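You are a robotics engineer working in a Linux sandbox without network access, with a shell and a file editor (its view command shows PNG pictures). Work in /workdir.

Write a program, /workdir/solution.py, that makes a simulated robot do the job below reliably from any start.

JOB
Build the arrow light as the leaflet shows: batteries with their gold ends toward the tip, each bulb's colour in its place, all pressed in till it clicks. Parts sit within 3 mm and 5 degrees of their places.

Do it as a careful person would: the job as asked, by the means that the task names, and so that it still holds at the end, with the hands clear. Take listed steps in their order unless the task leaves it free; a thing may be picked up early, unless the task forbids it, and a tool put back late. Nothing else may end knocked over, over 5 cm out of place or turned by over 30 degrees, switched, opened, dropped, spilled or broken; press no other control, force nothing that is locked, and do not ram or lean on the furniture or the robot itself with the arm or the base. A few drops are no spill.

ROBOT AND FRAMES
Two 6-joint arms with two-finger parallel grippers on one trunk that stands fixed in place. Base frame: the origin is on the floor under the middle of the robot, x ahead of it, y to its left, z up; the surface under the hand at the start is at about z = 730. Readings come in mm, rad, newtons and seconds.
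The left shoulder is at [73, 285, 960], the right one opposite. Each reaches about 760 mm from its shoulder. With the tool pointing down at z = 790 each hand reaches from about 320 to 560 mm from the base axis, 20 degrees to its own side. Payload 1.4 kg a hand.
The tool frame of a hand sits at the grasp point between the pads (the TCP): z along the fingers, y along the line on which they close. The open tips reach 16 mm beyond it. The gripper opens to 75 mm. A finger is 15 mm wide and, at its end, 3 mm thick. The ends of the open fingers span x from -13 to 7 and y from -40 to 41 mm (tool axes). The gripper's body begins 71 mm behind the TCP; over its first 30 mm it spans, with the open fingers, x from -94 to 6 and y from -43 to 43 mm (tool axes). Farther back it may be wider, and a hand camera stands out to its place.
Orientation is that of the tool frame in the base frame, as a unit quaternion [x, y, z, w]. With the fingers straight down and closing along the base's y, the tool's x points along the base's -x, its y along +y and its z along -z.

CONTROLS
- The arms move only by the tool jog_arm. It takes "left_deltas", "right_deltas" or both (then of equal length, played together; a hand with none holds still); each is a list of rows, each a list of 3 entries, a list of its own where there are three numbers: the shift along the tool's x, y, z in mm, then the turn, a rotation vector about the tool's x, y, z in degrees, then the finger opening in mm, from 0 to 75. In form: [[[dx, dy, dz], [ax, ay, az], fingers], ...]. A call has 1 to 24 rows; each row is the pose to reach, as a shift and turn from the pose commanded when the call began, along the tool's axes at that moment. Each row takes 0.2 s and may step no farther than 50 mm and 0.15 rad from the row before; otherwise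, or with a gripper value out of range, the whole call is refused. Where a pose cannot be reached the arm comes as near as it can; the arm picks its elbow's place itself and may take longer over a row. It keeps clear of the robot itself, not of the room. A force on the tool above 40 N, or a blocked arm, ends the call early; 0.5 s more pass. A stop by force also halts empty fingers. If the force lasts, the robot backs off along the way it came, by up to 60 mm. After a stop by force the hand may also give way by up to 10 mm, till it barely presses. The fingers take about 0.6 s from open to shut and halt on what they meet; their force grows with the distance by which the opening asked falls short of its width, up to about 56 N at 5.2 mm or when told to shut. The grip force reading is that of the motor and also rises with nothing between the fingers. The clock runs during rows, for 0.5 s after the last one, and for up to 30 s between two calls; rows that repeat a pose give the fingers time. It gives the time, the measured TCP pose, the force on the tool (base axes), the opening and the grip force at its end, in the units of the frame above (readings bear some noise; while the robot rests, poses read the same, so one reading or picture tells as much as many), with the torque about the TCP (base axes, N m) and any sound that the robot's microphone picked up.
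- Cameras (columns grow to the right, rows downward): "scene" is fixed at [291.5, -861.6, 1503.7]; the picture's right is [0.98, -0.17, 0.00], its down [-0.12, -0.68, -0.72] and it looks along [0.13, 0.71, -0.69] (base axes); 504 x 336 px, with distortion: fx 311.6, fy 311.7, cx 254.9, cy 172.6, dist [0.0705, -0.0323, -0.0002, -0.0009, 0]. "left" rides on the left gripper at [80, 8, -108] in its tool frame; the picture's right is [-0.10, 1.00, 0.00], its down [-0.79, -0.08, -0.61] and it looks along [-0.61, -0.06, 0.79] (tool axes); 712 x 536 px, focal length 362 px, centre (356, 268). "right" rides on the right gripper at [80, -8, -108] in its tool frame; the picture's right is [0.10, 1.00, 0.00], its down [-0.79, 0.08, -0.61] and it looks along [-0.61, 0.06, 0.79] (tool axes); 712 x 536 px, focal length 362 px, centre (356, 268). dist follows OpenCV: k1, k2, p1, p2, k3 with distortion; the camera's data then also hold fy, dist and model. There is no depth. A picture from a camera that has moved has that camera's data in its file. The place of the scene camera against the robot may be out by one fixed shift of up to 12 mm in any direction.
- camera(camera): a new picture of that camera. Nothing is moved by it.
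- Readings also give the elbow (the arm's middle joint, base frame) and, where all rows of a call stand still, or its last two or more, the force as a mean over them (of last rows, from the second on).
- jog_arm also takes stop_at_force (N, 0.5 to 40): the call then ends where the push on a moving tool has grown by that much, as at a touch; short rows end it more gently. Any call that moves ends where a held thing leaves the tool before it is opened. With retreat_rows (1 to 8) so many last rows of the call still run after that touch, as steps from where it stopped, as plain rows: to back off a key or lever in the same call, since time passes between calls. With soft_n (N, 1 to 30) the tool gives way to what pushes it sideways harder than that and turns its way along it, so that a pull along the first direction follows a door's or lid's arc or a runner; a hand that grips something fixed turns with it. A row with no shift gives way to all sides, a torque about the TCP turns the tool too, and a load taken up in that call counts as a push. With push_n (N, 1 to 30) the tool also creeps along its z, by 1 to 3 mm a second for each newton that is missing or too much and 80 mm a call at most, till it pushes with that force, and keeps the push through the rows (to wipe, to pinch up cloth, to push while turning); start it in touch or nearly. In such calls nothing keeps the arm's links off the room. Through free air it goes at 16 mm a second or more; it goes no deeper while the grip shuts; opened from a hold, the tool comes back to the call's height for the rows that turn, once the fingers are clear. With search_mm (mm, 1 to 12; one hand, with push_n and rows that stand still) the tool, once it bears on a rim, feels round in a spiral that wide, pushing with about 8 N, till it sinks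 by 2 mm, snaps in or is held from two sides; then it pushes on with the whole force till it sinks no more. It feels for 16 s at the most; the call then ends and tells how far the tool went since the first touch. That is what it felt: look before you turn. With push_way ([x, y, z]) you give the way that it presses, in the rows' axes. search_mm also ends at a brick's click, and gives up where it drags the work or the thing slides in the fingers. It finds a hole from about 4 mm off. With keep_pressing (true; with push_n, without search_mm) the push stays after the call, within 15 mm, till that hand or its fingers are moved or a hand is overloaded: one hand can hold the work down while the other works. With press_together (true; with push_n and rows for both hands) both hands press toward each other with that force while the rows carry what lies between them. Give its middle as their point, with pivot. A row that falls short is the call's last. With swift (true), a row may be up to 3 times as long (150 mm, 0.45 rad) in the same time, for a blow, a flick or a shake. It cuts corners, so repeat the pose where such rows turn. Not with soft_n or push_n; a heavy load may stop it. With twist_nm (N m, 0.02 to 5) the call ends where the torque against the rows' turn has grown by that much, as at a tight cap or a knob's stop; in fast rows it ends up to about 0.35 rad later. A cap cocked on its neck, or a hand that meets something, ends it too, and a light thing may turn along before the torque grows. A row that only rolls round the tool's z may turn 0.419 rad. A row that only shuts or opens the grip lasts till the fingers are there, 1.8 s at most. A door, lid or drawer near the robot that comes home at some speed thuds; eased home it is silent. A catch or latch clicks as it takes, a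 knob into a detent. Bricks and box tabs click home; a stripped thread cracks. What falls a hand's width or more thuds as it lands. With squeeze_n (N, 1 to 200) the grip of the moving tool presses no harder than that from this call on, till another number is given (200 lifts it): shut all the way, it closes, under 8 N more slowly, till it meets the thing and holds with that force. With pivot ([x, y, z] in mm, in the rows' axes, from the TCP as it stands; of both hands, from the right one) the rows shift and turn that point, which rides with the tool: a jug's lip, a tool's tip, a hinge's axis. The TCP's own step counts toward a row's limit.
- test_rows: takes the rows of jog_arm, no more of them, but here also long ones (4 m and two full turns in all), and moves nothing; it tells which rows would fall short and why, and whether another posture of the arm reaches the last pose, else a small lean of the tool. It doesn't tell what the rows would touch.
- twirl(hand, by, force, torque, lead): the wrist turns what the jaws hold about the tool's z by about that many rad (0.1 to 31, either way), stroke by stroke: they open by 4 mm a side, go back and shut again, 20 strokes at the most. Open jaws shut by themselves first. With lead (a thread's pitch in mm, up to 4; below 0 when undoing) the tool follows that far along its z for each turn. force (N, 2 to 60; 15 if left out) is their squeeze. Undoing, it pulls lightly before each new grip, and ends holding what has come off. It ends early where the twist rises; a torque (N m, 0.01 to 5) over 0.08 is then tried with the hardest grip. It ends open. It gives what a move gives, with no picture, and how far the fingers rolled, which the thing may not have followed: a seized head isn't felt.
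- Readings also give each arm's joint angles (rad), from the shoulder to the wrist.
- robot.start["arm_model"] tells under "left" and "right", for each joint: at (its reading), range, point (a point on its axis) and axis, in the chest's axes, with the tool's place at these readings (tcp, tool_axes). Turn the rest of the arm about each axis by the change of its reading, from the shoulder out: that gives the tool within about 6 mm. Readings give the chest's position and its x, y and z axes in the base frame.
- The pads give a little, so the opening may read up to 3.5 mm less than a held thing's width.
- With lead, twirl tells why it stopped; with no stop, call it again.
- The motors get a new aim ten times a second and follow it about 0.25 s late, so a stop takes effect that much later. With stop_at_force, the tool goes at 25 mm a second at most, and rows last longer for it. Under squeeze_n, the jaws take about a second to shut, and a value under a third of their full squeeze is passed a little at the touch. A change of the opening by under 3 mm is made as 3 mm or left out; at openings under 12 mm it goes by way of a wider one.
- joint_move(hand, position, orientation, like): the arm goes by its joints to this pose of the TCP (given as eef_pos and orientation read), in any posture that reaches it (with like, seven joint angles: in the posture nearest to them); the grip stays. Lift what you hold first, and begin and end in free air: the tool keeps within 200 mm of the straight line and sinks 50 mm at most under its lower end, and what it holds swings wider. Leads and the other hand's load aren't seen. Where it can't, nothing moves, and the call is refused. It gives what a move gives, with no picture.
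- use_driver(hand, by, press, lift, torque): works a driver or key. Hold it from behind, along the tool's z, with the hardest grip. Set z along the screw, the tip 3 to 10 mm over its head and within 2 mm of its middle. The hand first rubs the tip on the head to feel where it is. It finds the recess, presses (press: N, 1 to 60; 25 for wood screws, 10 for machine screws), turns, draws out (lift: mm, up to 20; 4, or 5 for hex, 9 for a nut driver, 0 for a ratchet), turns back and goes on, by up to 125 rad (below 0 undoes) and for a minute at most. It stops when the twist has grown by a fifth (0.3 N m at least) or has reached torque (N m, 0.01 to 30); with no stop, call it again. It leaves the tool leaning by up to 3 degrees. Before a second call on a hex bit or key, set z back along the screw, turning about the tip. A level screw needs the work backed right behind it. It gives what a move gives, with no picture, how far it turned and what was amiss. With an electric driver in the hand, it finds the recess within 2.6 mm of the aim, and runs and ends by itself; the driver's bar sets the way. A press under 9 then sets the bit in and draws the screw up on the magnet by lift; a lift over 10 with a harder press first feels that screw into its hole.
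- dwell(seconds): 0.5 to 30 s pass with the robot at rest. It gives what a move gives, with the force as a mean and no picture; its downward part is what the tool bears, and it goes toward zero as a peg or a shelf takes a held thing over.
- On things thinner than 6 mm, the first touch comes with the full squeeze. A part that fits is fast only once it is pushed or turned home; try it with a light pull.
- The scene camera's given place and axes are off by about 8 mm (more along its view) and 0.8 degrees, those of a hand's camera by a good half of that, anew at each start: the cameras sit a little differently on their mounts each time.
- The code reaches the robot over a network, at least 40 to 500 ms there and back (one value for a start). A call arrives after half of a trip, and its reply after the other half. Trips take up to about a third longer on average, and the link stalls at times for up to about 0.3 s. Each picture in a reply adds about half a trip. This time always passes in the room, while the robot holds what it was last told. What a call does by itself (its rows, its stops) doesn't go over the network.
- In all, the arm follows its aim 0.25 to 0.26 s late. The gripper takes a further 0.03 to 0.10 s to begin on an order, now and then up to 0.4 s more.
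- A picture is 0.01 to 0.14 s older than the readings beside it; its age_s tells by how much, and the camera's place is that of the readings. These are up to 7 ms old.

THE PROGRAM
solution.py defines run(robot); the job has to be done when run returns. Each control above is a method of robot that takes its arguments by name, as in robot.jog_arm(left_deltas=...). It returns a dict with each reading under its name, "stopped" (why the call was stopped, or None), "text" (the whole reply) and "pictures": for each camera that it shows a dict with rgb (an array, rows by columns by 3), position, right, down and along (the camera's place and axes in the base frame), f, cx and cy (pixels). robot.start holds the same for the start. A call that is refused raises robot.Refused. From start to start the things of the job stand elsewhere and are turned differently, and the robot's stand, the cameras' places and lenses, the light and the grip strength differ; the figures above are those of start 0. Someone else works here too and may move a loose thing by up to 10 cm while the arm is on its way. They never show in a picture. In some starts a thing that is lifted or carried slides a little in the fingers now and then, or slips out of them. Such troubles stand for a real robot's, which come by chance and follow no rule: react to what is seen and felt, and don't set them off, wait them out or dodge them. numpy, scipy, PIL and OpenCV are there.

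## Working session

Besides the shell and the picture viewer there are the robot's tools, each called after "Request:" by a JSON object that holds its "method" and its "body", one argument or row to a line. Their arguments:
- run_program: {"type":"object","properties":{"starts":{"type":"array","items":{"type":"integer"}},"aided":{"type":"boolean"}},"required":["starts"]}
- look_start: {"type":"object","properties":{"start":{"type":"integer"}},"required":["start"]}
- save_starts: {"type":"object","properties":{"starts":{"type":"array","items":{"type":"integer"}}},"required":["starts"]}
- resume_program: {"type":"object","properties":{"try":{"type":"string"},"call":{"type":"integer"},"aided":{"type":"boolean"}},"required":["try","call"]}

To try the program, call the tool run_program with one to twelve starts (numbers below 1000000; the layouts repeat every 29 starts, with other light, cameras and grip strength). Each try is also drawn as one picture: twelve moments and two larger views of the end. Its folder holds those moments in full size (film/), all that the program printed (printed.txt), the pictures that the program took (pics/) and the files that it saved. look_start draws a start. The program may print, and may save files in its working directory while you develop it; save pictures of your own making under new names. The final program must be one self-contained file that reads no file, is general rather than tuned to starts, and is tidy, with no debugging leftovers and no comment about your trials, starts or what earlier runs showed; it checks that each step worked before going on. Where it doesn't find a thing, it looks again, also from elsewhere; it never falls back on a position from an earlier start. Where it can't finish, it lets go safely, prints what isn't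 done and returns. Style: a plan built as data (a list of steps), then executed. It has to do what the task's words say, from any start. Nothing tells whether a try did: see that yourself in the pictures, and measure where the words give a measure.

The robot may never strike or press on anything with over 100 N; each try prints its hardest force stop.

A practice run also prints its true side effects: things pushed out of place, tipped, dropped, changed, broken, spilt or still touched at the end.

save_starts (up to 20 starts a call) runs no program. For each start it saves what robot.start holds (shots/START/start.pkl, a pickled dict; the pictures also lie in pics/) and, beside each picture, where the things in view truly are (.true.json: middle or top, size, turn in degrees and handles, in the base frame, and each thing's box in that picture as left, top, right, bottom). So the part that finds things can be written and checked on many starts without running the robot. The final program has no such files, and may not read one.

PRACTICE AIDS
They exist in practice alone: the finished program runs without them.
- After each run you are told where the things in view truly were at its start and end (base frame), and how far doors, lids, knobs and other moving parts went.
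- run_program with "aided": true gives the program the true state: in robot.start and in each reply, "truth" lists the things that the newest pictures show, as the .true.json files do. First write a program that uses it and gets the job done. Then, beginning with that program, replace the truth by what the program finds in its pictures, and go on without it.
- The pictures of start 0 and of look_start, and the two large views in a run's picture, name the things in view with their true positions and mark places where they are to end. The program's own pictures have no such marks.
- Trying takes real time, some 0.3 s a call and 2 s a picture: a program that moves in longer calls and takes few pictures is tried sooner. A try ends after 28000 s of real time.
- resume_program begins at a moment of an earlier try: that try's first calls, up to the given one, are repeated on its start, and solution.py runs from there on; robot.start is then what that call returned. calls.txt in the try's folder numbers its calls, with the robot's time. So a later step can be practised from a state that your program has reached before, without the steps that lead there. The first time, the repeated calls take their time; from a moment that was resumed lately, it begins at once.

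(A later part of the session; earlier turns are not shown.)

```bash
cd /workdir && cat src/job.py | head -520
```

```text
# ---------------------------------------------------------------- the plan

Step = namedtuple('Step', 'name kind seat')
Step.__doc__ = """One thing to do. seat is the part's pose in the case once it is pressed in."""


def bulb(colour, where, u, v):
    return Step(f'{colour} bulb {where}', colour, pose(p=(u, v, 59.5)))


PLAN = [
    Step('case', 'case', None),
    Step('battery at the tail', 'battery', pose(ry(90), (*CRADLES[0], 21))),
    Step('battery in the middle', 'battery', pose(ry(90), (*CRADLES[1], 21))),
    Step('face', 'face', pose(p=(0, 0, CASE_RIM))),
    Step('knob', 'knob', pose(p=(*SHAFT, 48))),
    Step('plaque', 'plaque', pose(p=(-64.5, 0, 45))),
    bulb('red', 'at the tail', -114.5, -33),
    bulb('red', 'at the neck', -14.5, 33),
    bulb('red', 'on the wing', 49.5, -52),
    bulb('yellow', 'right of the plaque', -64.5, -33),
    bulb('yellow', 'left of the plaque', -64.5, 33),
    bulb('yellow', 'at the tip', 105.5, 0),
    bulb('blue', 'at the tail', -114.5, 33),
    bulb('blue', 'at the neck', -14.5, -33),
    bulb('blue', 'on the wing', 49.5, 52)]

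Fitting = namedtuple('Fitting', 'hands hover entry rest tip span doubt top straddle force presses', defaults=(0, 0, (1, 1), 0, 0, 0, 0))
Fitting.__doc__ = """How a kind of part goes in. hover, entry and rest are heights over its seat: for a last look, where it meets
its place, and where it lies till pressed. It meets its place tip below its middle and up to span beside it;
doubt tells how far the pictures may be out there, along the case and across it.
The fingers press on it top above its middle, straddle apart, at first with no more than force, and at most presses times."""
FITTINGS = {
    'battery': Fitting(('right', 'left'), 50, 14, 6, span=25, doubt=(1.8, .5), top=5.7, straddle=8, force=20, presses=2),
    'face': Fitting(('left',), 40, 8, 0, span=100),
    'knob': Fitting(('left', 'right'), 38, 10.5, 1, tip=10, top=10, straddle=4, force=30, presses=5),
    'plaque': Fitting(('right', 'left'), 35, 8, 1, tip=7, span=35, doubt=(1.8, .6), top=7, straddle=12, force=30, presses=4),
    **{kind: Fitting(('right', 'left'), 37, 15, 1, tip=32.5, top=14.3, straddle=4, force=30, presses=5) for kind in COLOUR_CHANNEL}}
PROBES = combinations(np.linspace(-4, 4, 33), np.linspace(-4, 4, 33)).T
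FORCES = (6, 11, 16, 20, 24, 27, 30, 33, 36, 39, 43)
WEIGHTS = {'case': 7.4, 'face': 2.6}
CARRY_HEIGHTS = {'case': 92, 'face': 78}
USUAL_GRIPS = {'battery': pose(ry(-90), (PAD_MIDDLE, 0, 10)), 'knob': pose(ry(180), (PAD_MIDDLE, 0, 9)),
               'plaque': pose(ry(180), (PAD_MIDDLE, 0, 10)), **{kind: pose(ry(224), (PAD_MIDDLE, 0, 7)) for kind in COLOUR_CHANNEL}}
SURROUNDINGS = np.vstack([ring(r, 0, 12) for r in (4, 25, 48, 85)])
SURROUNDINGS_WEIGHT = np.repeat([9, 9, 3, .3], 12)
FINGERTIPS, FLEX = np.array([1., 0, 15.5]), .27
ROUNDS = {  # where each hand looks first: place, distance and turn of the hand
    'left': [(400, 430, 400, -30), (520, 330, 330, 60), (560, 120, 400, -60), (450, 0, 380, 0)],
    'right': [(380, -480, 400, 30), (500, -300, 330, 90), (640, -250, 400, 0), (480, -280, 330, -90), (540, -60, 400, 60), (380, -100, 400, 0)]}
Held = namedtuple('Held', 'part hold G')


def pressings(step, C):
    """The tool's poses, with their costs, from which the fingertips press the step's part into the case at C."""
    fitting = FITTINGS[step.kind]
    yaw, lean = combinations(range(0, 360, 180 if step.kind == 'battery' else 15), (0, -10, 10, 20))
    top = (C @ step.seat)[:3, 3] + (fitting.rest + fitting.top) * UP
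    return pinned(C[:3, :3] @ down(yaw, lean), FINGERTIPS, top), (lean / 10) ** 2


def likeliest(doubt, misses):
    """The shift in the case's axes at which a part is most likely to go in, when it did not at the misses."""
    play = np.clip(1 / np.array(doubt), .8, 1.6)
    odds = np.exp(-.5 * ((PROBES / doubt) ** 2).sum(1))
    for miss in misses:
        odds *= 1 - .7 * np.exp(-.5 * (((PROBES - miss) / play) ** 2).sum(1))
    return PROBES[odds.argmax()]


def arrow(C, steps):
    """The case at C with the steps' parts in it, as (blocks, pose)."""
    closed = any(step.kind == 'face' for step in steps)
    return [((CLOSED if closed else LARGE['case'][0]).blocks, C)] + [
        (SHAPES[step.kind].blocks, C @ step.seat) for step in steps if step.kind in LYING]


def cover(steps):
    """The case with the steps' parts in it, as a shape that hides what is behind it."""
    shape = closed_shape() if PLAN[3] in steps else case_shape()
    for blocks, seat in arrow(np.eye(4), steps)[1:]:
        X = apply(seat, np.vstack(blocks))
        shape.prism(oblong(seat[:2, 3], *np.ptp(X[:, :2], axis=0) / 2), X[:, 2].min(), X[:, 2].max())
    return shape


def working_poses():
    """For all putting in and pressing: the hands that may do it, the tool's poses in the case's frame, and their costs."""
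    home, found = pose(p=(400, 0, TABLE)), []
    for i, step in enumerate(PLAN):
        if step.kind in LYING:
            ground, fitting = Ground(arrow(home, PLAN[:i])), FITTINGS[step.kind]
            G, flips = USUAL_GRIPS[step.kind], (0, 180) if step.kind in ('battery', 'plaque') else (0,)
            inserts = [placings(step.kind, raised(home @ step.seat, fitting.rest), pose(rz(flip) @ G[:3, :3], G[:3, 3])) for flip in flips]
            for (tools, cost), opening, hands in ((map(np.concatenate, zip(*inserts)), HOLDS[step.kind][0].width + 7, fitting.hands[:1]),
                                                  (pressings(step, home), fitting.straddle, fitting.hands)):
                room = np.array([ground.room(X) for X in apply(tools, hand_points(opening))])
                cost = np.where(room < 0, np.inf, cost + 6 / np.maximum(room, 1))
                good = np.flatnonzero(cost < cost.min() + 3)
                good = good[::len(good) // 30 + 1]
                found.append((hands, inv(home) @ tools[good], cost[good] - cost.min()))
    return found


# ---------------------------------------------------------------- doing the job

class Job:
    """Knows where everything is, and works through the steps."""

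    def __init__(self, robot):
        self.sight = Sight()
        self.cal = self.sight.cal
        self.arms = {hand: Arm(robot, hand, self.cal) for hand in SIDE}
        self.arm, self.held, self.face_board, self.bare, self.site = self.arms['right'], None, None, None, None
        self.loose, self.placed, self.clicked = [], [], []
        self.working_poses, self.cover = working_poses(), cover([])

    # ------------------------------------------------------------ knowing where things are

    @property
    def case(self):
        return self.cal.thing('case')

    def furniture(self, case=True):
        things = arrow(self.case, self.placed) if case and 'case' in self.cal.height else []
        things += [(LARGE['board'][0].blocks, self.cal.thing('board'))] if 'board' in self.cal.height else []
        return things + ([] if self.face_board is None else [(FACE_BOARD, self.face_board)])

    def ground(self, without=None, case=True):
        return Ground(self.furniture(case) + [(SHAPES[part.kind].blocks, part.T) for part in self.loose if part is not without])

    def use(self, hand):
        """Gives that arm, with the other one out of the way."""
        if self.arm.hand != hand:
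            self.arm.travel(REST[self.arm.hand])
            self.arm = self.arms[hand]
            self.arm.sure = False
        return self.arm

    def look(self):
        """Takes a picture, and follows the case and the bulb board in it."""
        view = self.sight.view(self.arm.hand, self.arm.picture())
        rest, behind_face = view.without(self.fitted()), self.held is not None and self.held.part.kind == 'face'
        if behind_face:
            rest.mask &= cv2.dilate(view.colour('teal').astype(np.uint8), np.ones((5, 5), np.uint8)) == 0
        elif self.held:
            rest = rest.without([(self.blocks(self.held.part.kind), view.tool @ self.held.G)])
        for name in ('case', 'board'):
            self.sight.track(rest, name, 35 if self.held and name == 'case' else 70)
        self.sight.aim(view)
        if 'case' in self.cal.height and not behind_face:
            view.cover = self.cover, inv(self.case) @ view.camera
        return view

    def fitted(self):
        return arrow(self.case, self.placed)[1:] if self.placed else []

    @staticmethod
    def blocks(kind):
        return (LARGE['case'][0] if kind == 'case' else SHAPES[kind]).blocks

    def look_at(self, target, distance, **how):
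        self.arm.travel(self.arm.viewpoint(target, distance, **how))
        return self.look()

    def sweep(self, hands):
        """Views of the table from all the places that the hands can look from."""
        for (distance, spin), hand in itertools.product(((330, 0), (260, 60), (280, -60)), hands):
            for x, y in [(330, 60), (520, 60), (660, 200), (500, 260), (330, 260), (230, 350), (380, 480), (560, 480)]:
                try:
                    self.use(hand)
                    yield self.look_at((x, y * SIDE[hand], TABLE), distance, spin=spin * SIDE[hand])
                except Failed:
                    continue

    def note_parts(self, view, around=None):
        """Brings the list of loose parts up to date from the view, or its part round a place; gives those that it shows."""
        def wanted(X, radius=110):
            return around is None or np.linalg.norm((X - around)[:2]) < radius

        def in_full_view(part):
            return view.distance(part.place) < 340 and view.free(view.sees(part.place + ring(20, 0, 6))).all()

        view = view.without(self.fitted())
        found = find_parts(view, {step.kind for step in PLAN[1:] if step not in self.placed}, Ground(self.furniture()), wanted)
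        gone = [old for old in self.loose if any(old.overlaps(new) and in_full_view(new) for new in found)
                or (around is not None and wanted(old.place, 85) and in_full_view(old))]
        self.loose = distinct(found + [old for old in self.loose if old not in gone])
        return [part for part in found if part in self.loose]

    def survey(self):
        """Looks over the table with both hands, which also calibrates them."""
        views = []
        for hand, names in (('left', ('face', 'case')), ('right', ('board', 'case'))):
            arm, shots = self.use(hand), []
            for x, y, distance, spin in ROUNDS[hand]:
                arm.travel(arm.viewpoint((x, y, TABLE), distance, spin))
                shots.append(arm.picture())
            views += self.sight.survey(hand, shots, names)
        if 'face' in self.cal.height:
            self.face_board = raised(self.cal.thing('face'), TABLE - self.cal.height['face'])
        self.bare = bare_table(views)
        for view in views:
            self.note_parts(view)

    def find_case(self):
        """Looks at the case, wherever it is now."""
        if 'case' in self.cal.height:
            for distance, spin in ((290, None), (380, 45), (380, -45)):
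                if 'case' in self.look_at(self.case[:3, 3] + 30 * UP, distance, spin=spin).found:
                    return
        if not any('case' in view.found for view in self.sweep([self.arm.hand] if self.held else ['right', 'left'])):
            raise Lost('the case is not to be seen')

    def find(self, kind):
        """A loose part of that kind, just seen from close by."""
        hands = FITTINGS[kind].hands
        views = self.sweep(hands)
        while True:
            known = [part for part in self.loose if part.kind == kind]
            if known:
                part = min(known, key=lambda p: (len(p.snags), -p.score))
                away = {hand: np.linalg.norm(part.place[:2] - [60, 300 * SIDE[hand]]) for hand in hands}
                self.use(hands[0] if away[hands[0]] < 560 else min(hands, key=away.get))
                if part := self.inspect(part):
                    return part
            elif view := next(views, None):
                self.note_parts(view)
            else:
                raise Lost(f'no {kind} is to be seen')

    def inspect(self, part):
        """The part as seen from close by, or None if it is not there."""
        self.loose.remove(part)
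        unlike = None
        for distance in (320, 380) if part.kind == 'face' else (215, 260):
            view = self.look_at(part.place, distance, unlike=unlike)
            same = [new for new in self.note_parts(view, part.place) if new.kind == part.kind]
            if same:
                new = min(same, key=lambda p: np.linalg.norm(p.place - part.place))
                new.snags = part.snags
                return new
            unlike = unit(part.place - view.camera[:3, 3])
        return None

    # ------------------------------------------------------------ taking, carrying and letting go

    def close_on(self, part, grasp):
        """Goes down on the part from above, grips it and checks the grip."""
        arm, hold = self.arm, grasp.hold
        dip = max(0, TABLE + 1 - lowest(grasp.tool, hold.opening))
        arm.reach(backed(raised(grasp.tool, dip), 24), 8)
        arm.reach(raised(grasp.tool, dip), 5)
        if self.height_over(grasp.tool) > 6.5 + dip:
            raise Failed(f'the fingers did not get down round the {part.kind}')
        if dip > .5:
            arm.move(raised(grasp.tool, -1.5), 3)
        arm.grip(0)
        self.held = Held(part, hold, pinched(part.kind, hold, inv(arm.pose) @ part.T))
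        self.check_grip()

    def lift(self):
        arm, (part, _, G) = self.arm, self.held
        arm.bear([apply(G, block) for block in self.blocks(part.kind)], WEIGHTS.get(part.kind, 0), apply(G, (-12, 0, 0)))
        self.loose = [other for other in self.loose if other is not part]
        arm.move(raised(arm.pose, 45), 6)

    def gripping(self):
        width = self.held.hold.width
        return max(width - 5, 1.2) < self.arm.width < width + 4

    def check_grip(self):
        if not self.gripping():
            raise Failed(f'the {self.held.part.kind} is not in the fingers')

    def feel(self, view, first=False):
        """Measures in the view how the part sits in the fingers; first tells that they have only just taken it."""
        self.check_grip()
        part, hold, G = self.held
        view = view.from_tool(self.cal.mount(view.hand), self.arm.width)
        self.held = Held(part, hold, in_hand(view, part.kind, G, first))

    def let_go(self):
        arm = self.arm
        arm.grip(min(max(arm.width + 8, 12), 75))
        arm.bear()
        self.held = None
        arm.move(raised(arm.pose, 38), 7)

    def way_for(self, arm, kind, P, Q, G):
        """The tool's poses on a way along which the arm can carry a large thing from P to Q, or None."""
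        for way in carry_ways(P, Q, TABLE + CARRY_HEIGHTS[kind]):
            if reaches_along(arm, np.concatenate([way, [Q]]) @ inv(G)):
                return way @ inv(G)
        return None

    def bring(self, tool):
        """Takes what the hand holds to that pose of the tool."""
        arm, (part, _, G) = self.arm, self.held
        if part.kind in WEIGHTS and np.linalg.norm((arm.pose @ G - tool @ G)[:2, 3]) > 15:
            way = self.way_for(arm, part.kind, arm.pose @ G, tool @ G, G)
            if way is None:
                raise Failed(f'no way to carry the {part.kind}')
            arm.move(way[0], 8)
            if trouble := arm.follow(list(arm.joints(way))):
                raise Failed(trouble)
            arm.move(tool, 8)
            arm.sync(arm.aim)
        elif np.linalg.norm(gap(arm.pose, tool) * [50, 50, 50, 1, 1, .5]) < 25 and arm.sure:
            arm.move(tool, 8)
        else:
            arm.travel(tool)
        self.check_grip()

    def put_down(self, tool):
        """Lowers what the hand holds onto the table, and lets go."""
        self.arm.reach(raised(tool, 10), 7)
        self.arm.move(tool, 3)
        self.let_go()

    def recover(self):
        """After a failure: lets go safely of what is held, and takes the hand up."""
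        arm = self.arm
        try:
            if not arm.sure:
                arm.ease()
            if self.held and self.gripping():
                arm.move(raised(arm.pose, 25), 6)
                self.set_aside()
            elif self.held:
                self.drop_it()
            elif arm.pose[2, 3] < CLEAR:
                arm.move(raised(arm.pose, 35), 7)
        except Failed:
            if self.held:
                self.drop_it()

    def drop_it(self):
        """Opens the hand, low over the table if something is in it, and notes where the part should be."""
        arm, (part, _, G) = self.arm, self.held
        place = arm.pose @ G
        try:
            if arm.width > 1.2 and place[2, 3] > TABLE + 35:
                arm.push(3)
                arm.ease()
            self.let_go()
        except Failed:
            self.held = None
        if part.kind != 'case' and part not in self.loose:
            part.T, part.score = raised(place, TABLE + 15 - place[2, 3]), 1000
            self.loose.append(part)

    # ------------------------------------------------------------ the case

    def awkwardness(self, C):
        """How hard the arms would find the work with the case at each of the poses C."""
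        total = np.zeros(len(C))
        for hands, tools, cost in self.working_poses:
            least = np.full(len(C), 40.)
            for extra, hand in zip((0, 4), hands):
                still = (total < 80) & (least > extra)
                least[still] = np.minimum(least[still], (strain(self.arms[hand], C[still, None] @ tools, 40) + cost).min(1) + extra)
            total += least
        return total

    def loose_face(self):
        return best_of(part for part in self.loose if part.kind == 'face')

    def face_grasp(self, face, C):
        """The best grasp with which the left hand can put the face on the case at C, or None."""
        arm, ground, seat = self.arms['left'], Ground([(SHAPES['face'].blocks, face.T)]), C @ PLAN[3].seat
        options = [cheapest(((cost, Grasp(hold, tool, cost)) for cost, tool in
                             feasible(arm, ground, tools, costs + strain(arm, seat @ inv(face.T) @ tools, 45), hold.opening, 50, 0)
                             if self.way_for(arm, 'face', face.T, seat, inv(tool) @ face.T) is not None), 3)
                   for hold, tools, costs in grasps(HOLDS['face'], face.T)]
        best = cheapest(filter(None, options))

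    def takes_face(self, face, C, doubt):
        """Whether the face can be put on the case at C, even if both are out by doubt mm and half as many degrees."""
        offs = [pose(rz(x * y * doubt / 2), (x * doubt, y * doubt, 0)) for x, y in itertools.product((-1, 1), repeat=2)]
        return all(self.face_grasp(Part('face', face.T @ off), C @ inv(off)) for off in offs)

    def free_places(self, xs, yaws):
        """The poses at which the case would stand free, and the room round it at each."""
        x, y, yaw = combinations(xs, range(-100, 161, 20), yaws)
        ground, places = self.ground(case=False), pose(rz(yaw), np.c_[x, y, np.full(len(x), TABLE)])
        feet = apply(places, CASE_FOOT)
        room = np.array([ground.room(X) for X in feet])
        free = (feet[..., 0].min(1) > STAND_FRONT) & (feet[..., 0].max(1) < LEAFLET) & (room >= 9)
        return places[free], room[free]

    def badly_placed(self, step):
        """Whether the open case has been moved, or stands where the face, if it is due, cannot be brought to it."""
        if step.kind == 'face' and self.loose_face() and not self.face_grasp(self.loose_face(), self.case):
            return True
        return not self.sight.closed and np.abs(apply(self.case - self.site, CASE_FOOT)).max() > 30

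    def place_case(self):
        """Stands the case where both arms can do all the work on it."""
        for moves in range(7):
            self.find_case()
            face = self.loose_face() or self.find('face')
            places, room = self.free_places(range(280, 421, 15), range(0, 360, 12))
            rating = self.awkwardness(places) + 30 / room + 2 * (1 - places[:, :3, 0] @ self.case[:3, 0])
            best = next((i for doubt in (5, 0) for i in np.argsort(rating)[:100] if self.takes_face(face, places[i], doubt)), None)
            handy = best is None or self.awkwardness(self.case[None])[0] < rating[best] + 5
            if handy and self.takes_face(face, self.case, 0 if moves else 2):
                self.site = self.case
                return
            if best is None:
                raise Failed('no room for the case')
            self.move_case(places[best])
        raise Failed('the case does not stay in place')

    def case_grasps(self, holds, rise):
        """The (arm, grasp) with which the case can be held in these ways, the best first."""
        ground = self.ground()
        options = [(arm, Grasp(hold, tool, cost)) for arm in self.arms.values() for hold, tools, costs in grasps(holds, self.case)
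                   for cost, tool in itertools.islice(feasible(arm, ground, tools, costs, hold.opening, rise), 60)]
        return sorted(options, key=lambda option: option[1].cost)

    def grip_case(self, arm, grasp):
        """Grips the case, if it still stands where it did; tells whether it does."""
        C = self.case
        self.use(arm.hand).opening = grasp.hold.opening
        arm.travel(raised(grasp.tool, 55))
        if 'case' in self.look().found and np.linalg.norm((self.case - C)[:3, 3]) < 15:
            self.close_on(Part('case', self.case), grasp._replace(tool=self.case @ inv(C) @ grasp.tool))
        return self.held is not None

    def move_case(self, goal):
        """Carries the case to goal, or as far toward it as one grasp allows."""
        C, options = self.case, self.case_grasps(HOLDS['case'], 90)
        stops = sorted(self.free_places(range(300, 501, 25), range(0, 360, 20))[0], key=lambda Q: np.linalg.norm(apply(Q - goal, CASE_FOOT)))
        for Q, (arm, grasp) in itertools.product([goal] + stops[:150], options):
            G = inv(grasp.tool) @ C
            if strain(arm, Q @ inv(G), 90) < 2 and self.way_for(arm, 'case', C, Q, G) is not None:
                if self.grip_case(arm, grasp):
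                    self.lift()
                    self.bring(raised(Q @ inv(self.held.G), 30))
                    self.put_down(raised(Q @ inv(self.held.G), -3))
                    self.cal.place('case', Q, 5, 8)
                return
        self.drag_case()

    def drag_case(self):
        """Draws the case nearer by a socket, which the hands reach from farther away than they can lift it."""
        ground, options = self.ground(case=False), self.case_grasps(SPARE_HOLDS['case'], 55)
        for length, swing, (arm, grasp) in itertools.product((100, 70, 40), either_way(25, 50), options[:40]):
            way = pose(p=np.outer(np.linspace(0, -length, 6)[1:], rz(swing)[:, 0]))
            feet = np.vstack(apply(way @ self.case, CASE_FOOT))
            if feet[:, 0].min() > STAND_FRONT and ground.room(feet) >= 3 and np.isfinite(strain(arm, way @ grasp.tool)).all():
                if self.grip_case(arm, grasp):
                    self.cal.place('case', way[-1] @ self.case, 10, 15)
                    try:
                        arm.move(way[-1] @ arm.pose, 5)
                    finally:
                        arm.ease()
                        self.let_go()
                return
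        raise Failed('no way to move the case')

    # ------------------------------------------------------------ the small parts

    def placing(self, arm, ground, step, G, tilt=0):
        """The best (cost, pose) of the tool for putting in the step's part when it is held as G, or None.

        With a tilt, the part is taken to be turned that far about its tip."""
        fitting = FITTINGS[step.kind]
        G = pinned(ry(tilt) @ G[:3, :3], -fitting.tip * UP, apply(G, -fitting.tip * UP))
        tools, cost = placings(step.kind, raised(self.case @ step.seat, fitting.rest), G)
        if step.kind == 'face':
            return cost[0], tools[0]
        if self.held:
            mouth = step.seat[None, :3, 3] + (fitting.entry + 2 - fitting.tip) * UP
            unseen = [self.cover.hidden(mouth, eye)[0] for eye in (inv(self.case) @ tools @ MOUNT[arm.hand])[:, :3, 3]]
            cost = cost + .5 * np.abs(arm.joints(tools) - arm.q).max(1) + 3 * np.array(unseen)
        return cheapest(feasible(arm, ground, tools, cost, HOLDS[step.kind][0].width + 7, fitting.hover, 0), 12 if self.held else 4)

    def direct_grasp(self, arm, ground, step, part, among=12):
        """The best grasp with which the part can go straight into its place, even if it turns a little in the fingers, or None."""
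        options = []
        for hold, tools, costs in grasps(HOLDS[step.kind], part.T):
            costs = costs + misfit(step.kind, inv(tools) @ part.T) + shunned(tools, part.snags)
            fit = np.isfinite(costs)
            for cost, tool in itertools.islice(feasible(arm, ground, tools[fit], costs[fit], hold.opening, 45, 1.5, hold.width), among):
                G = pinched(step.kind, hold, inv(tool) @ part.T)
                if (one := self.placing(arm, ground, step, G, 3)) and (other := self.placing(arm, ground, step, G, -3)):
                    options.append(Grasp(hold, tool, cost + (one[0] + other[0]) / 2))
        return min(options, key=lambda grasp: grasp.cost, default=None)

    def any_grasp(self, arm, part, others=True):
        """The best grasp with which the part can be moved, or None; without others, as if no other part were loose."""
        things = self.furniture() + [(SHAPES[other.kind].blocks, other.T) for other in self.loose if others and other is not part]
        things += [(STEM_BLOCKS, part.T)] * int(part.kind in GLOBES and part.T[2, 2] < .8)
        for least, slack, give in ((1.5, 0, 0), (0, 0, 0), (0, 14, 0), (0, 14, 3)):
            ground, options = Ground([(blocks, raised(T, -give)) for blocks, T in things]), []
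            for hold, tools, costs in grasps(HOLDS[part.kind] + SPARE_HOLDS[part.kind], part.T):
                costs = costs + toppling(part.kind, inv(tools) @ part.T) + shunned(tools, part.snags)
                options += [Grasp(hold, tool, cost) for cost, tool in
                            itertools.islice(feasible(arm, ground, tools, costs, hold.opening, 35, least, hold.width, slack), 60)]
            if options:
                return min(options, key=lambda grasp: grasp.cost)
        return None

    def choose_grasp(self, step, part, wary):
        """The grasp for the part, and whether it takes the part straight to the step's place, if there is a step.

        Being wary, it takes no bulb there whose slope is in doubt."""
        if part.kind == 'face':
            return self.face_grasp(part, self.case), True
        doubtful = len(part.snags) > 1 or (wary and part.kind in COLOUR_CHANNEL and not part.flat)
        grasp = self.direct_grasp(self.arm, self.ground(without=part), step, part) if step and not doubtful else None
        return (grasp, True) if grasp else (self.any_grasp(self.arm, part), False)

    def neighbour_in_the_way(self, part):
        """A loose part that keeps the hand from this one and can itself be taken, seen from close by."""
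        if grasp := part.kind != 'face' and self.any_grasp(self.arm, part, others=False):
            hand = apply(raised(grasp.tool, max(0, TABLE + 1.01 - lowest(grasp.tool, grasp.hold.opening))), hand_points(grasp.hold.opening))
```

```bash
cd /workdir && sed -n 520,830p src/job.py
```

```text
            hand = apply(raised(grasp.tool, max(0, TABLE + 1.01 - lowest(grasp.tool, grasp.hold.opening))), hand_points(grasp.hold.opening))
            for other in sorted(self.loose, key=lambda p: np.linalg.norm(p.place - part.place))[1:6]:
                in_the_way = other.kind != 'face' and Ground([(SHAPES[other.kind].blocks, other.T)]).room(hand) < 3
                if in_the_way and self.any_grasp(self.arm, other) and (other := self.inspect(other)):
                    return other
        part.snags.append(self.arm.pose)
        raise Failed(f'no way to take the {part.kind}')

    def pick_up(self, step, part, wary):
        """Picks the part up, or first what is in its way; tells whether the hand holds it so that it can go in."""
        arm = self.arm
        for _ in range(4):
            grasp, direct = self.choose_grasp(step, part, wary)
            if grasp is None:
                step, part = None, self.neighbour_in_the_way(part)
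                continue
            part.snags.append(grasp.tool)
            arm.opening = grasp.hold.opening
            arm.travel(backed(grasp.tool, 45))
            view, before = self.look(), part.T
            seen = refit(view, part) or best_of(find_parts(view.without(self.fitted()), [part.kind], Ground(self.furniture()),
                                                           lambda X: np.linalg.norm(X - part.place) < 60))
            if seen is None:
                raise Failed(f'the {part.kind} is not where it was')
            part.T, part.flat = seen.T, seen.flat
            tool = followed(grasp, before, part)
            if np.linalg.norm(gap(grasp.tool, tool) * [50, 50, 50, 1, 1, 1]) < 16 and arm.margin(tool) > .03:
                self.close_on(part, grasp._replace(tool=tool))
                self.lift()
                self.feel(self.look(), first=True)
                return direct
            part.snags.pop()
        raise Failed(f'no way to take the {part.kind}')

    def set_aside(self, step=None):
        """Lays the part down in the open, if possible so that the next grasp takes it to the step's place."""
        arm, (part, hold, G) = self.arm, self.held
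        if part.kind in WEIGHTS:
            self.bring(raised(part.T @ inv(G), 30))
            self.put_down(part.T @ inv(G))
            self.loose += [part] if part.kind == 'face' else []
            return
        ground, opening = self.ground(), hold.width + 8
        x, y, yaw = combinations(range(250, 431, 30), SIDE[arm.hand] * np.arange(130, 491, 40), range(0, 360, 20))
        spots = pose(rz(yaw), np.c_[x, y, np.full(len(x), TABLE)])
        crowding = (ground.heights(apply(spots, SURROUNDINGS))[-1] > TABLE) @ SURROUNDINGS_WEIGHT
        usual = (spots @ LYING[part.kind]) @ inv(USUAL_GRIPS[part.kind])
        bare = self.bare[tuple(np.round((np.c_[x, y] - GRID[0, 0]) / 5).astype(int).T)]
        cost = crowding + np.minimum(strain(arm, usual, 45), 6) + np.abs(x - 330) / 100 + np.abs(np.abs(y) - 300) / 200
        cost += np.maximum(80 - bare, 0) ** 2 / 200
        options, (tools, tilted) = [], layings(part.kind, G, opening)
        for i in np.argsort(cost)[:700]:
            P = spots[i] @ LYING[part.kind]
            if best := cheapest(feasible(arm, ground, spots[i] @ tools, tilted, opening, 45, 0), 3):
                onward = step and step.kind == part.kind and self.direct_grasp(arm, ground, step, Part(part.kind, P), 3)
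                options.append((cost[i] + best[0] + (onward.cost if onward else 30), best[1], P))
                if len(options) > 60 or sum(option[0] < 30 for option in options) > 8:
                    break
        if not options:
            raise Failed(f'nowhere to lay the {part.kind}')
        _, tool, P = cheapest(options, len(options))
        arm.travel(raised(tool, 35))
        self.feel(self.look())
        self.put_down(grounded(pinned(tool[:3, :3], self.held.G[:3, 3], P[:3, 3]), part.kind, self.held.G, opening))
        self.loose.append(Part(part.kind, P, 1000))

    def intruder(self, step):
        """A loose part that lies on the step's place, seen from close by, or None."""
        if step.kind != 'face':
            seat = apply(self.case @ step.seat, FEET[step.kind])
        else:
            seat = apply(self.case, CASE_FOOT)
        for part in list(self.loose):
            if part.kind != 'face' and np.linalg.norm((seat - part.place)[:, :2], axis=1).min() < 24 and (part := self.inspect(part)):
                return part
        return None

    def fetch(self, step):
        """Ends with the step's place free and a part for it in the hand, held so that it can go in."""
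        for k in range(5):
            part = self.intruder(step) or self.find(step.kind)
            if self.pick_up(step if part.kind == step.kind else None, part, k == 0):
                return
            self.set_aside(step)
        raise Failed(f'the {step.kind} does not lie right')

    def look_past_face(self, tool):
        """Looks at the case from beside that pose of the tool, since the face hides it from there."""
        across = unit(turn(tool[:3, :3], self.held.G[:3, 3] * [0, 1, 0]) * [1, 1, 0])
        for beside in pose(p=np.outer((95, 65, -60), across) + 25 * UP) @ tool:
            if np.isfinite(strain(self.arm, beside)) and self.way_for(self.arm, 'face', self.arm.pose @ self.held.G, beside @ self.held.G, self.held.G) is not None:
                self.bring(beside)
                if 'case' in self.look().found:
                    return
        self.find_case()

    def line_up(self, step):
        """Hovers over the part's place till case and part are seen as expected; gives the tool's pose at rest."""
        fitting, last, searched = FITTINGS[step.kind], None, step.kind == 'face'
        for looks in range(6):
            ground = self.ground()
            best = next(filter(None, (self.placing(self.arm, ground, step, self.held.G, tilt) for tilt in either_way(2.5, 5))), None)
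            if best is None:
                raise Failed(f'the {step.kind} cannot go in as it is held')
            tool = best[1]
            if last is not None and np.linalg.norm(gap(last, tool) * [40, 40, 40, 1, 1, 1]) < 8:
                return tool
            if step.kind == 'face' and looks == 0:
                self.look_past_face(raised(tool, fitting.hover))
                continue
            last = tool
            self.bring(raised(tool, fitting.hover - fitting.rest))
            view = self.look()
            self.feel(view)
            if 'case' not in view.found and not searched:
                self.find_case()
                last, searched = None, True
        raise Failed(f'the {step.kind} does not line up')

    def height_over(self, tool):
        """How far the hand is above that pose, allowing for the arm's give."""
        return self.arm.pose[2, 3] - tool[2, 3] + FLEX * max(self.arm.force[2], 0)

    def lower(self, step, tool, search):
        """Lowers the part lightly toward its rest, feeling round on a rim if told to search; gives the height that is left."""
        arm, depth = self.arm, FITTINGS[step.kind].entry - FITTINGS[step.kind].rest
        arm.descend(tool, depth + 6, depth - 7)
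        if self.height_over(tool) < depth - 3:
            arm.move(raised(tool, -2), 4)
        if search and self.height_over(tool) > depth / 2:
            arm.push(9, search_mm=5)
            arm.ease()
        self.cal.loosen('case', .3, 1)
        return self.height_over(tool)

    def tip_and_goal(self, step):
        """Where in the tool the held part's tip is, and where in the room it is to rest."""
        fitting = FITTINGS[step.kind]
        return apply(self.held.G, -fitting.tip * UP), apply(self.case @ step.seat, -fitting.tip * UP) + fitting.rest * UP

    def miss(self, step):
        """Looks how the held part is off its place at rest: the shift of its tip, and its turn as a vector in degrees."""
        fitting, view = FITTINGS[step.kind], self.look()
        self.feel(view)
        camera = self.case @ inv(view.found['case']) if 'case' in view.found else view.camera
        P, rest = camera @ inv(self.cal.mount(view.hand)) @ self.held.G, raised(self.case @ step.seat, fitting.rest)
        tip = apply(P, -fitting.tip * UP)
        shift, sight = tip - apply(rest, -fitting.tip * UP), unit(tip - camera[:3, 3])
        if not fitting.span:  # a narrow part's distance is known better from the rim that it stands on
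            shift[:2] += sight[:2] * np.clip((fitting.entry - fitting.rest - shift[2]) / sight[2], -2.5, 2.5)
        swing = onto(rest[:3, 2], P[:3, 2]) if step.kind in ROUND else P[:3, :3] @ rest[:3, :3].T
        return shift, Rot.from_matrix(swing).as_rotvec(degrees=True)

    def put_in(self, step):
        """Puts the held part in its place and lets go. Where it lands on a rim, a look shows which way to correct."""
        arm, fitting, tool = self.arm, FITTINGS[step.kind], self.line_up(step)
        depth, clicks, blocked = fitting.entry - fitting.rest, arm.clicks, 0
        heights, misses, stray = [], [], np.zeros(3)
        for k in range(1, 19):
            aim, search = arm.joints(tool), k % 6 == 0
            felt = self.lower(step, tool, search)
            shift, swing = self.miss(step)
            aside, tilt = np.linalg.norm(shift[:2]), np.linalg.norm(swing[:2])
            height = (felt + shift[2]) / 2 + .8 * fitting.span * np.radians(tilt)
            rim = np.clip(np.median(heights), depth, depth + 4) if heights and fitting.presses else depth
            if arm.clicks > clicks or (height < rim - .4 * depth and aside < 6 and tilt < 12):
                self.placed.append(step)
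                self.clicked += [step] * (arm.clicks > clicks)
                self.sight.close(step.kind == 'face' or self.sight.closed)
                arm.ease()
                return self.let_go()
            heights.append(height)
            blocked += felt > depth + 5
            if blocked == 3:
                break
            if search or aside > 6 or tilt > 8:
                arm.move(raised(arm.pose, 22), 5)
                tool = self.line_up(step)
            else:
                tool, gain = arm.at(aim), .5 if misses else 1
                tip, goal = self.tip_and_goal(step)
                stray += gain * (shift - (apply(tool, tip) - goal) - stray) * [1, 1, 0]
                tool = pose(rz(-gain * swing[2]) @ tool[:3, :3], tool[:3, 3])
                misses.append(shift[:2] @ self.case[:2, :2])
            tip, goal = self.tip_and_goal(step)
            tool = pinned(tool[:3, :3], tip, goal + self.case[:3, :2] @ likeliest(fitting.doubt, misses) - stray)
        arm.move(raised(arm.pose, 22), 5)
        raise Failed(f'the {step.kind} does not go in')

    def shows(self, view, step):
        """Whether the view shows the step's part in its place."""
        if step.kind == 'face':
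            return 'case' in view.found
        others = [(SHAPES[other.kind].blocks, self.case @ other.seat) for other in self.placed
                  if other is not step and other.kind in COLOUR_CHANNEL]
        rest = 0 if step in self.clicked else FITTINGS[step.kind].rest
        return is_at(view.without(others), step.kind, raised(self.case @ step.seat, rest))

    def confirm(self, step):
        """Makes sure, from up to three places, that the step's part is in its place."""
        for distance, spin in ((200, None), (230, 60), (230, -60)):
            if self.shows(self.look_at((self.case @ step.seat)[:3, 3], distance + 90 * (step.kind == 'face'), spin=spin), step):
                return
        self.disown(step)
        raise Failed(f'the {step.name} is not in its place')

    def disown(self, step):
        """Counts the step's part as loose again."""
        self.placed.remove(step)
        self.clicked = [other for other in self.clicked if other is not step]
        self.sight.close(PLAN[3] in self.placed)
        self.loose.append(Part(step.kind, raised(self.case @ step.seat, 8), 1000))

    def pressing(self, step, tried):
        """The hand and the tool's pose with which to press the step's part; the pose is unlike those tried before."""
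        fitting, ground = FITTINGS[step.kind], Ground(arrow(self.case, [other for other in self.placed if other is not step]))
        tools, cost = pressings(step, self.case)
        for arm in map(self.arms.get, fitting.hands):
            extra = .5 * np.abs(arm.joints(tools) - arm.q).max(1) + shunned(tools, tried) / 4
            if best := cheapest(feasible(arm, ground, tools, cost + extra, fitting.straddle, 30, 0)):
                return arm.hand, best[1]
        raise Failed(f'no way to press the {step.kind}')

    def press_home(self, step, tried):
        """Presses on the part, harder and harder, till it clicks; gives the tool's pose."""
        fitting, seen = FITTINGS[step.kind], False
        for _ in range(3):
            C, (hand, tool) = self.case, self.pressing(step, tried)
            arm = self.use(hand)
            arm.opening = fitting.straddle
            arm.travel(raised(tool, 30))
            view = self.look()
            if 'case' not in view.found:
                self.find_case()
            elif seen := np.linalg.norm((self.case - C)[:3, 3]) < 10:
                break
        if not seen:
            raise Failed('the case is not to be seen')
        tool, clicks = self.case @ inv(C) @ tool, arm.clicks
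        if not self.shows(view, step):
            self.confirm(step)
            arm.travel(raised(tool, 30))
        arm.reach(raised(tool, 9), 5)
        arm.move(raised(tool, 1), 3)
        for force in FORCES[:np.searchsorted(FORCES, fitting.force + 5 * len(tried), 'right')]:
            if arm.press(tool, FINGERTIPS, force) or arm.clicks > clicks or not -7 < self.height_over(tool) < 6 + force / 5:
                break
        self.clicked += [step] * (arm.clicks > clicks)
        arm.ease()
        arm.move(raised(arm.pose, 30), 7)
        self.cal.loosen('case', .3, 1)
        return tool

    # ------------------------------------------------------------ the steps

    def attempt(self, step, again):
        if step.kind == 'case':
            if not self.sight.white:
                self.survey()
            return self.place_case()
        if step not in self.placed:
            if self.badly_placed(step):
                self.place_case()
            if again:
                seat = (self.case @ step.seat)[:3, 3]
                self.note_parts(self.look_at(seat, 260), seat)
            self.fetch(step)
            self.put_in(step)
        tried = []
        while step not in self.clicked and len(tried) < FITTINGS[step.kind].presses:
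            tried.append(self.press_home(step, tried))
        self.confirm(step)
        if step.kind != 'face' and step not in self.clicked:
            self.disown(step)
            raise Failed(f'the {step.name} does not click')

    def do(self, step):
        """Tries the step till it has worked; tells whether it has."""
        patience, self.cover = 10, cover(self.placed)
        while patience > 0:
            try:
                self.attempt(step, patience < 10)
                return True
            except Failed as trouble:
                print(f'{step.name}: {trouble}')
                patience -= 5 if isinstance(trouble, Lost) else 1
                self.recover()
        return False

    def finish(self):
        """Takes both hands away."""
        for arm in (self.arm, self.arms['left' if self.arm.hand == 'right' else 'right']):
            try:
                arm.sure = False
                arm.travel(REST[arm.hand])
            except Failed as trouble:
                print(f'The {arm.hand} hand did not get clear: {trouble}')


def run(robot):
    job = Job(robot)
    done = list(itertools.takewhile(job.do, PLAN))
    job.finish()
    left = [step.name for step in PLAN[len(done):]]
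    print('Not done: ' + ', '.join(left) if left else 'The arrow light is built.')
```

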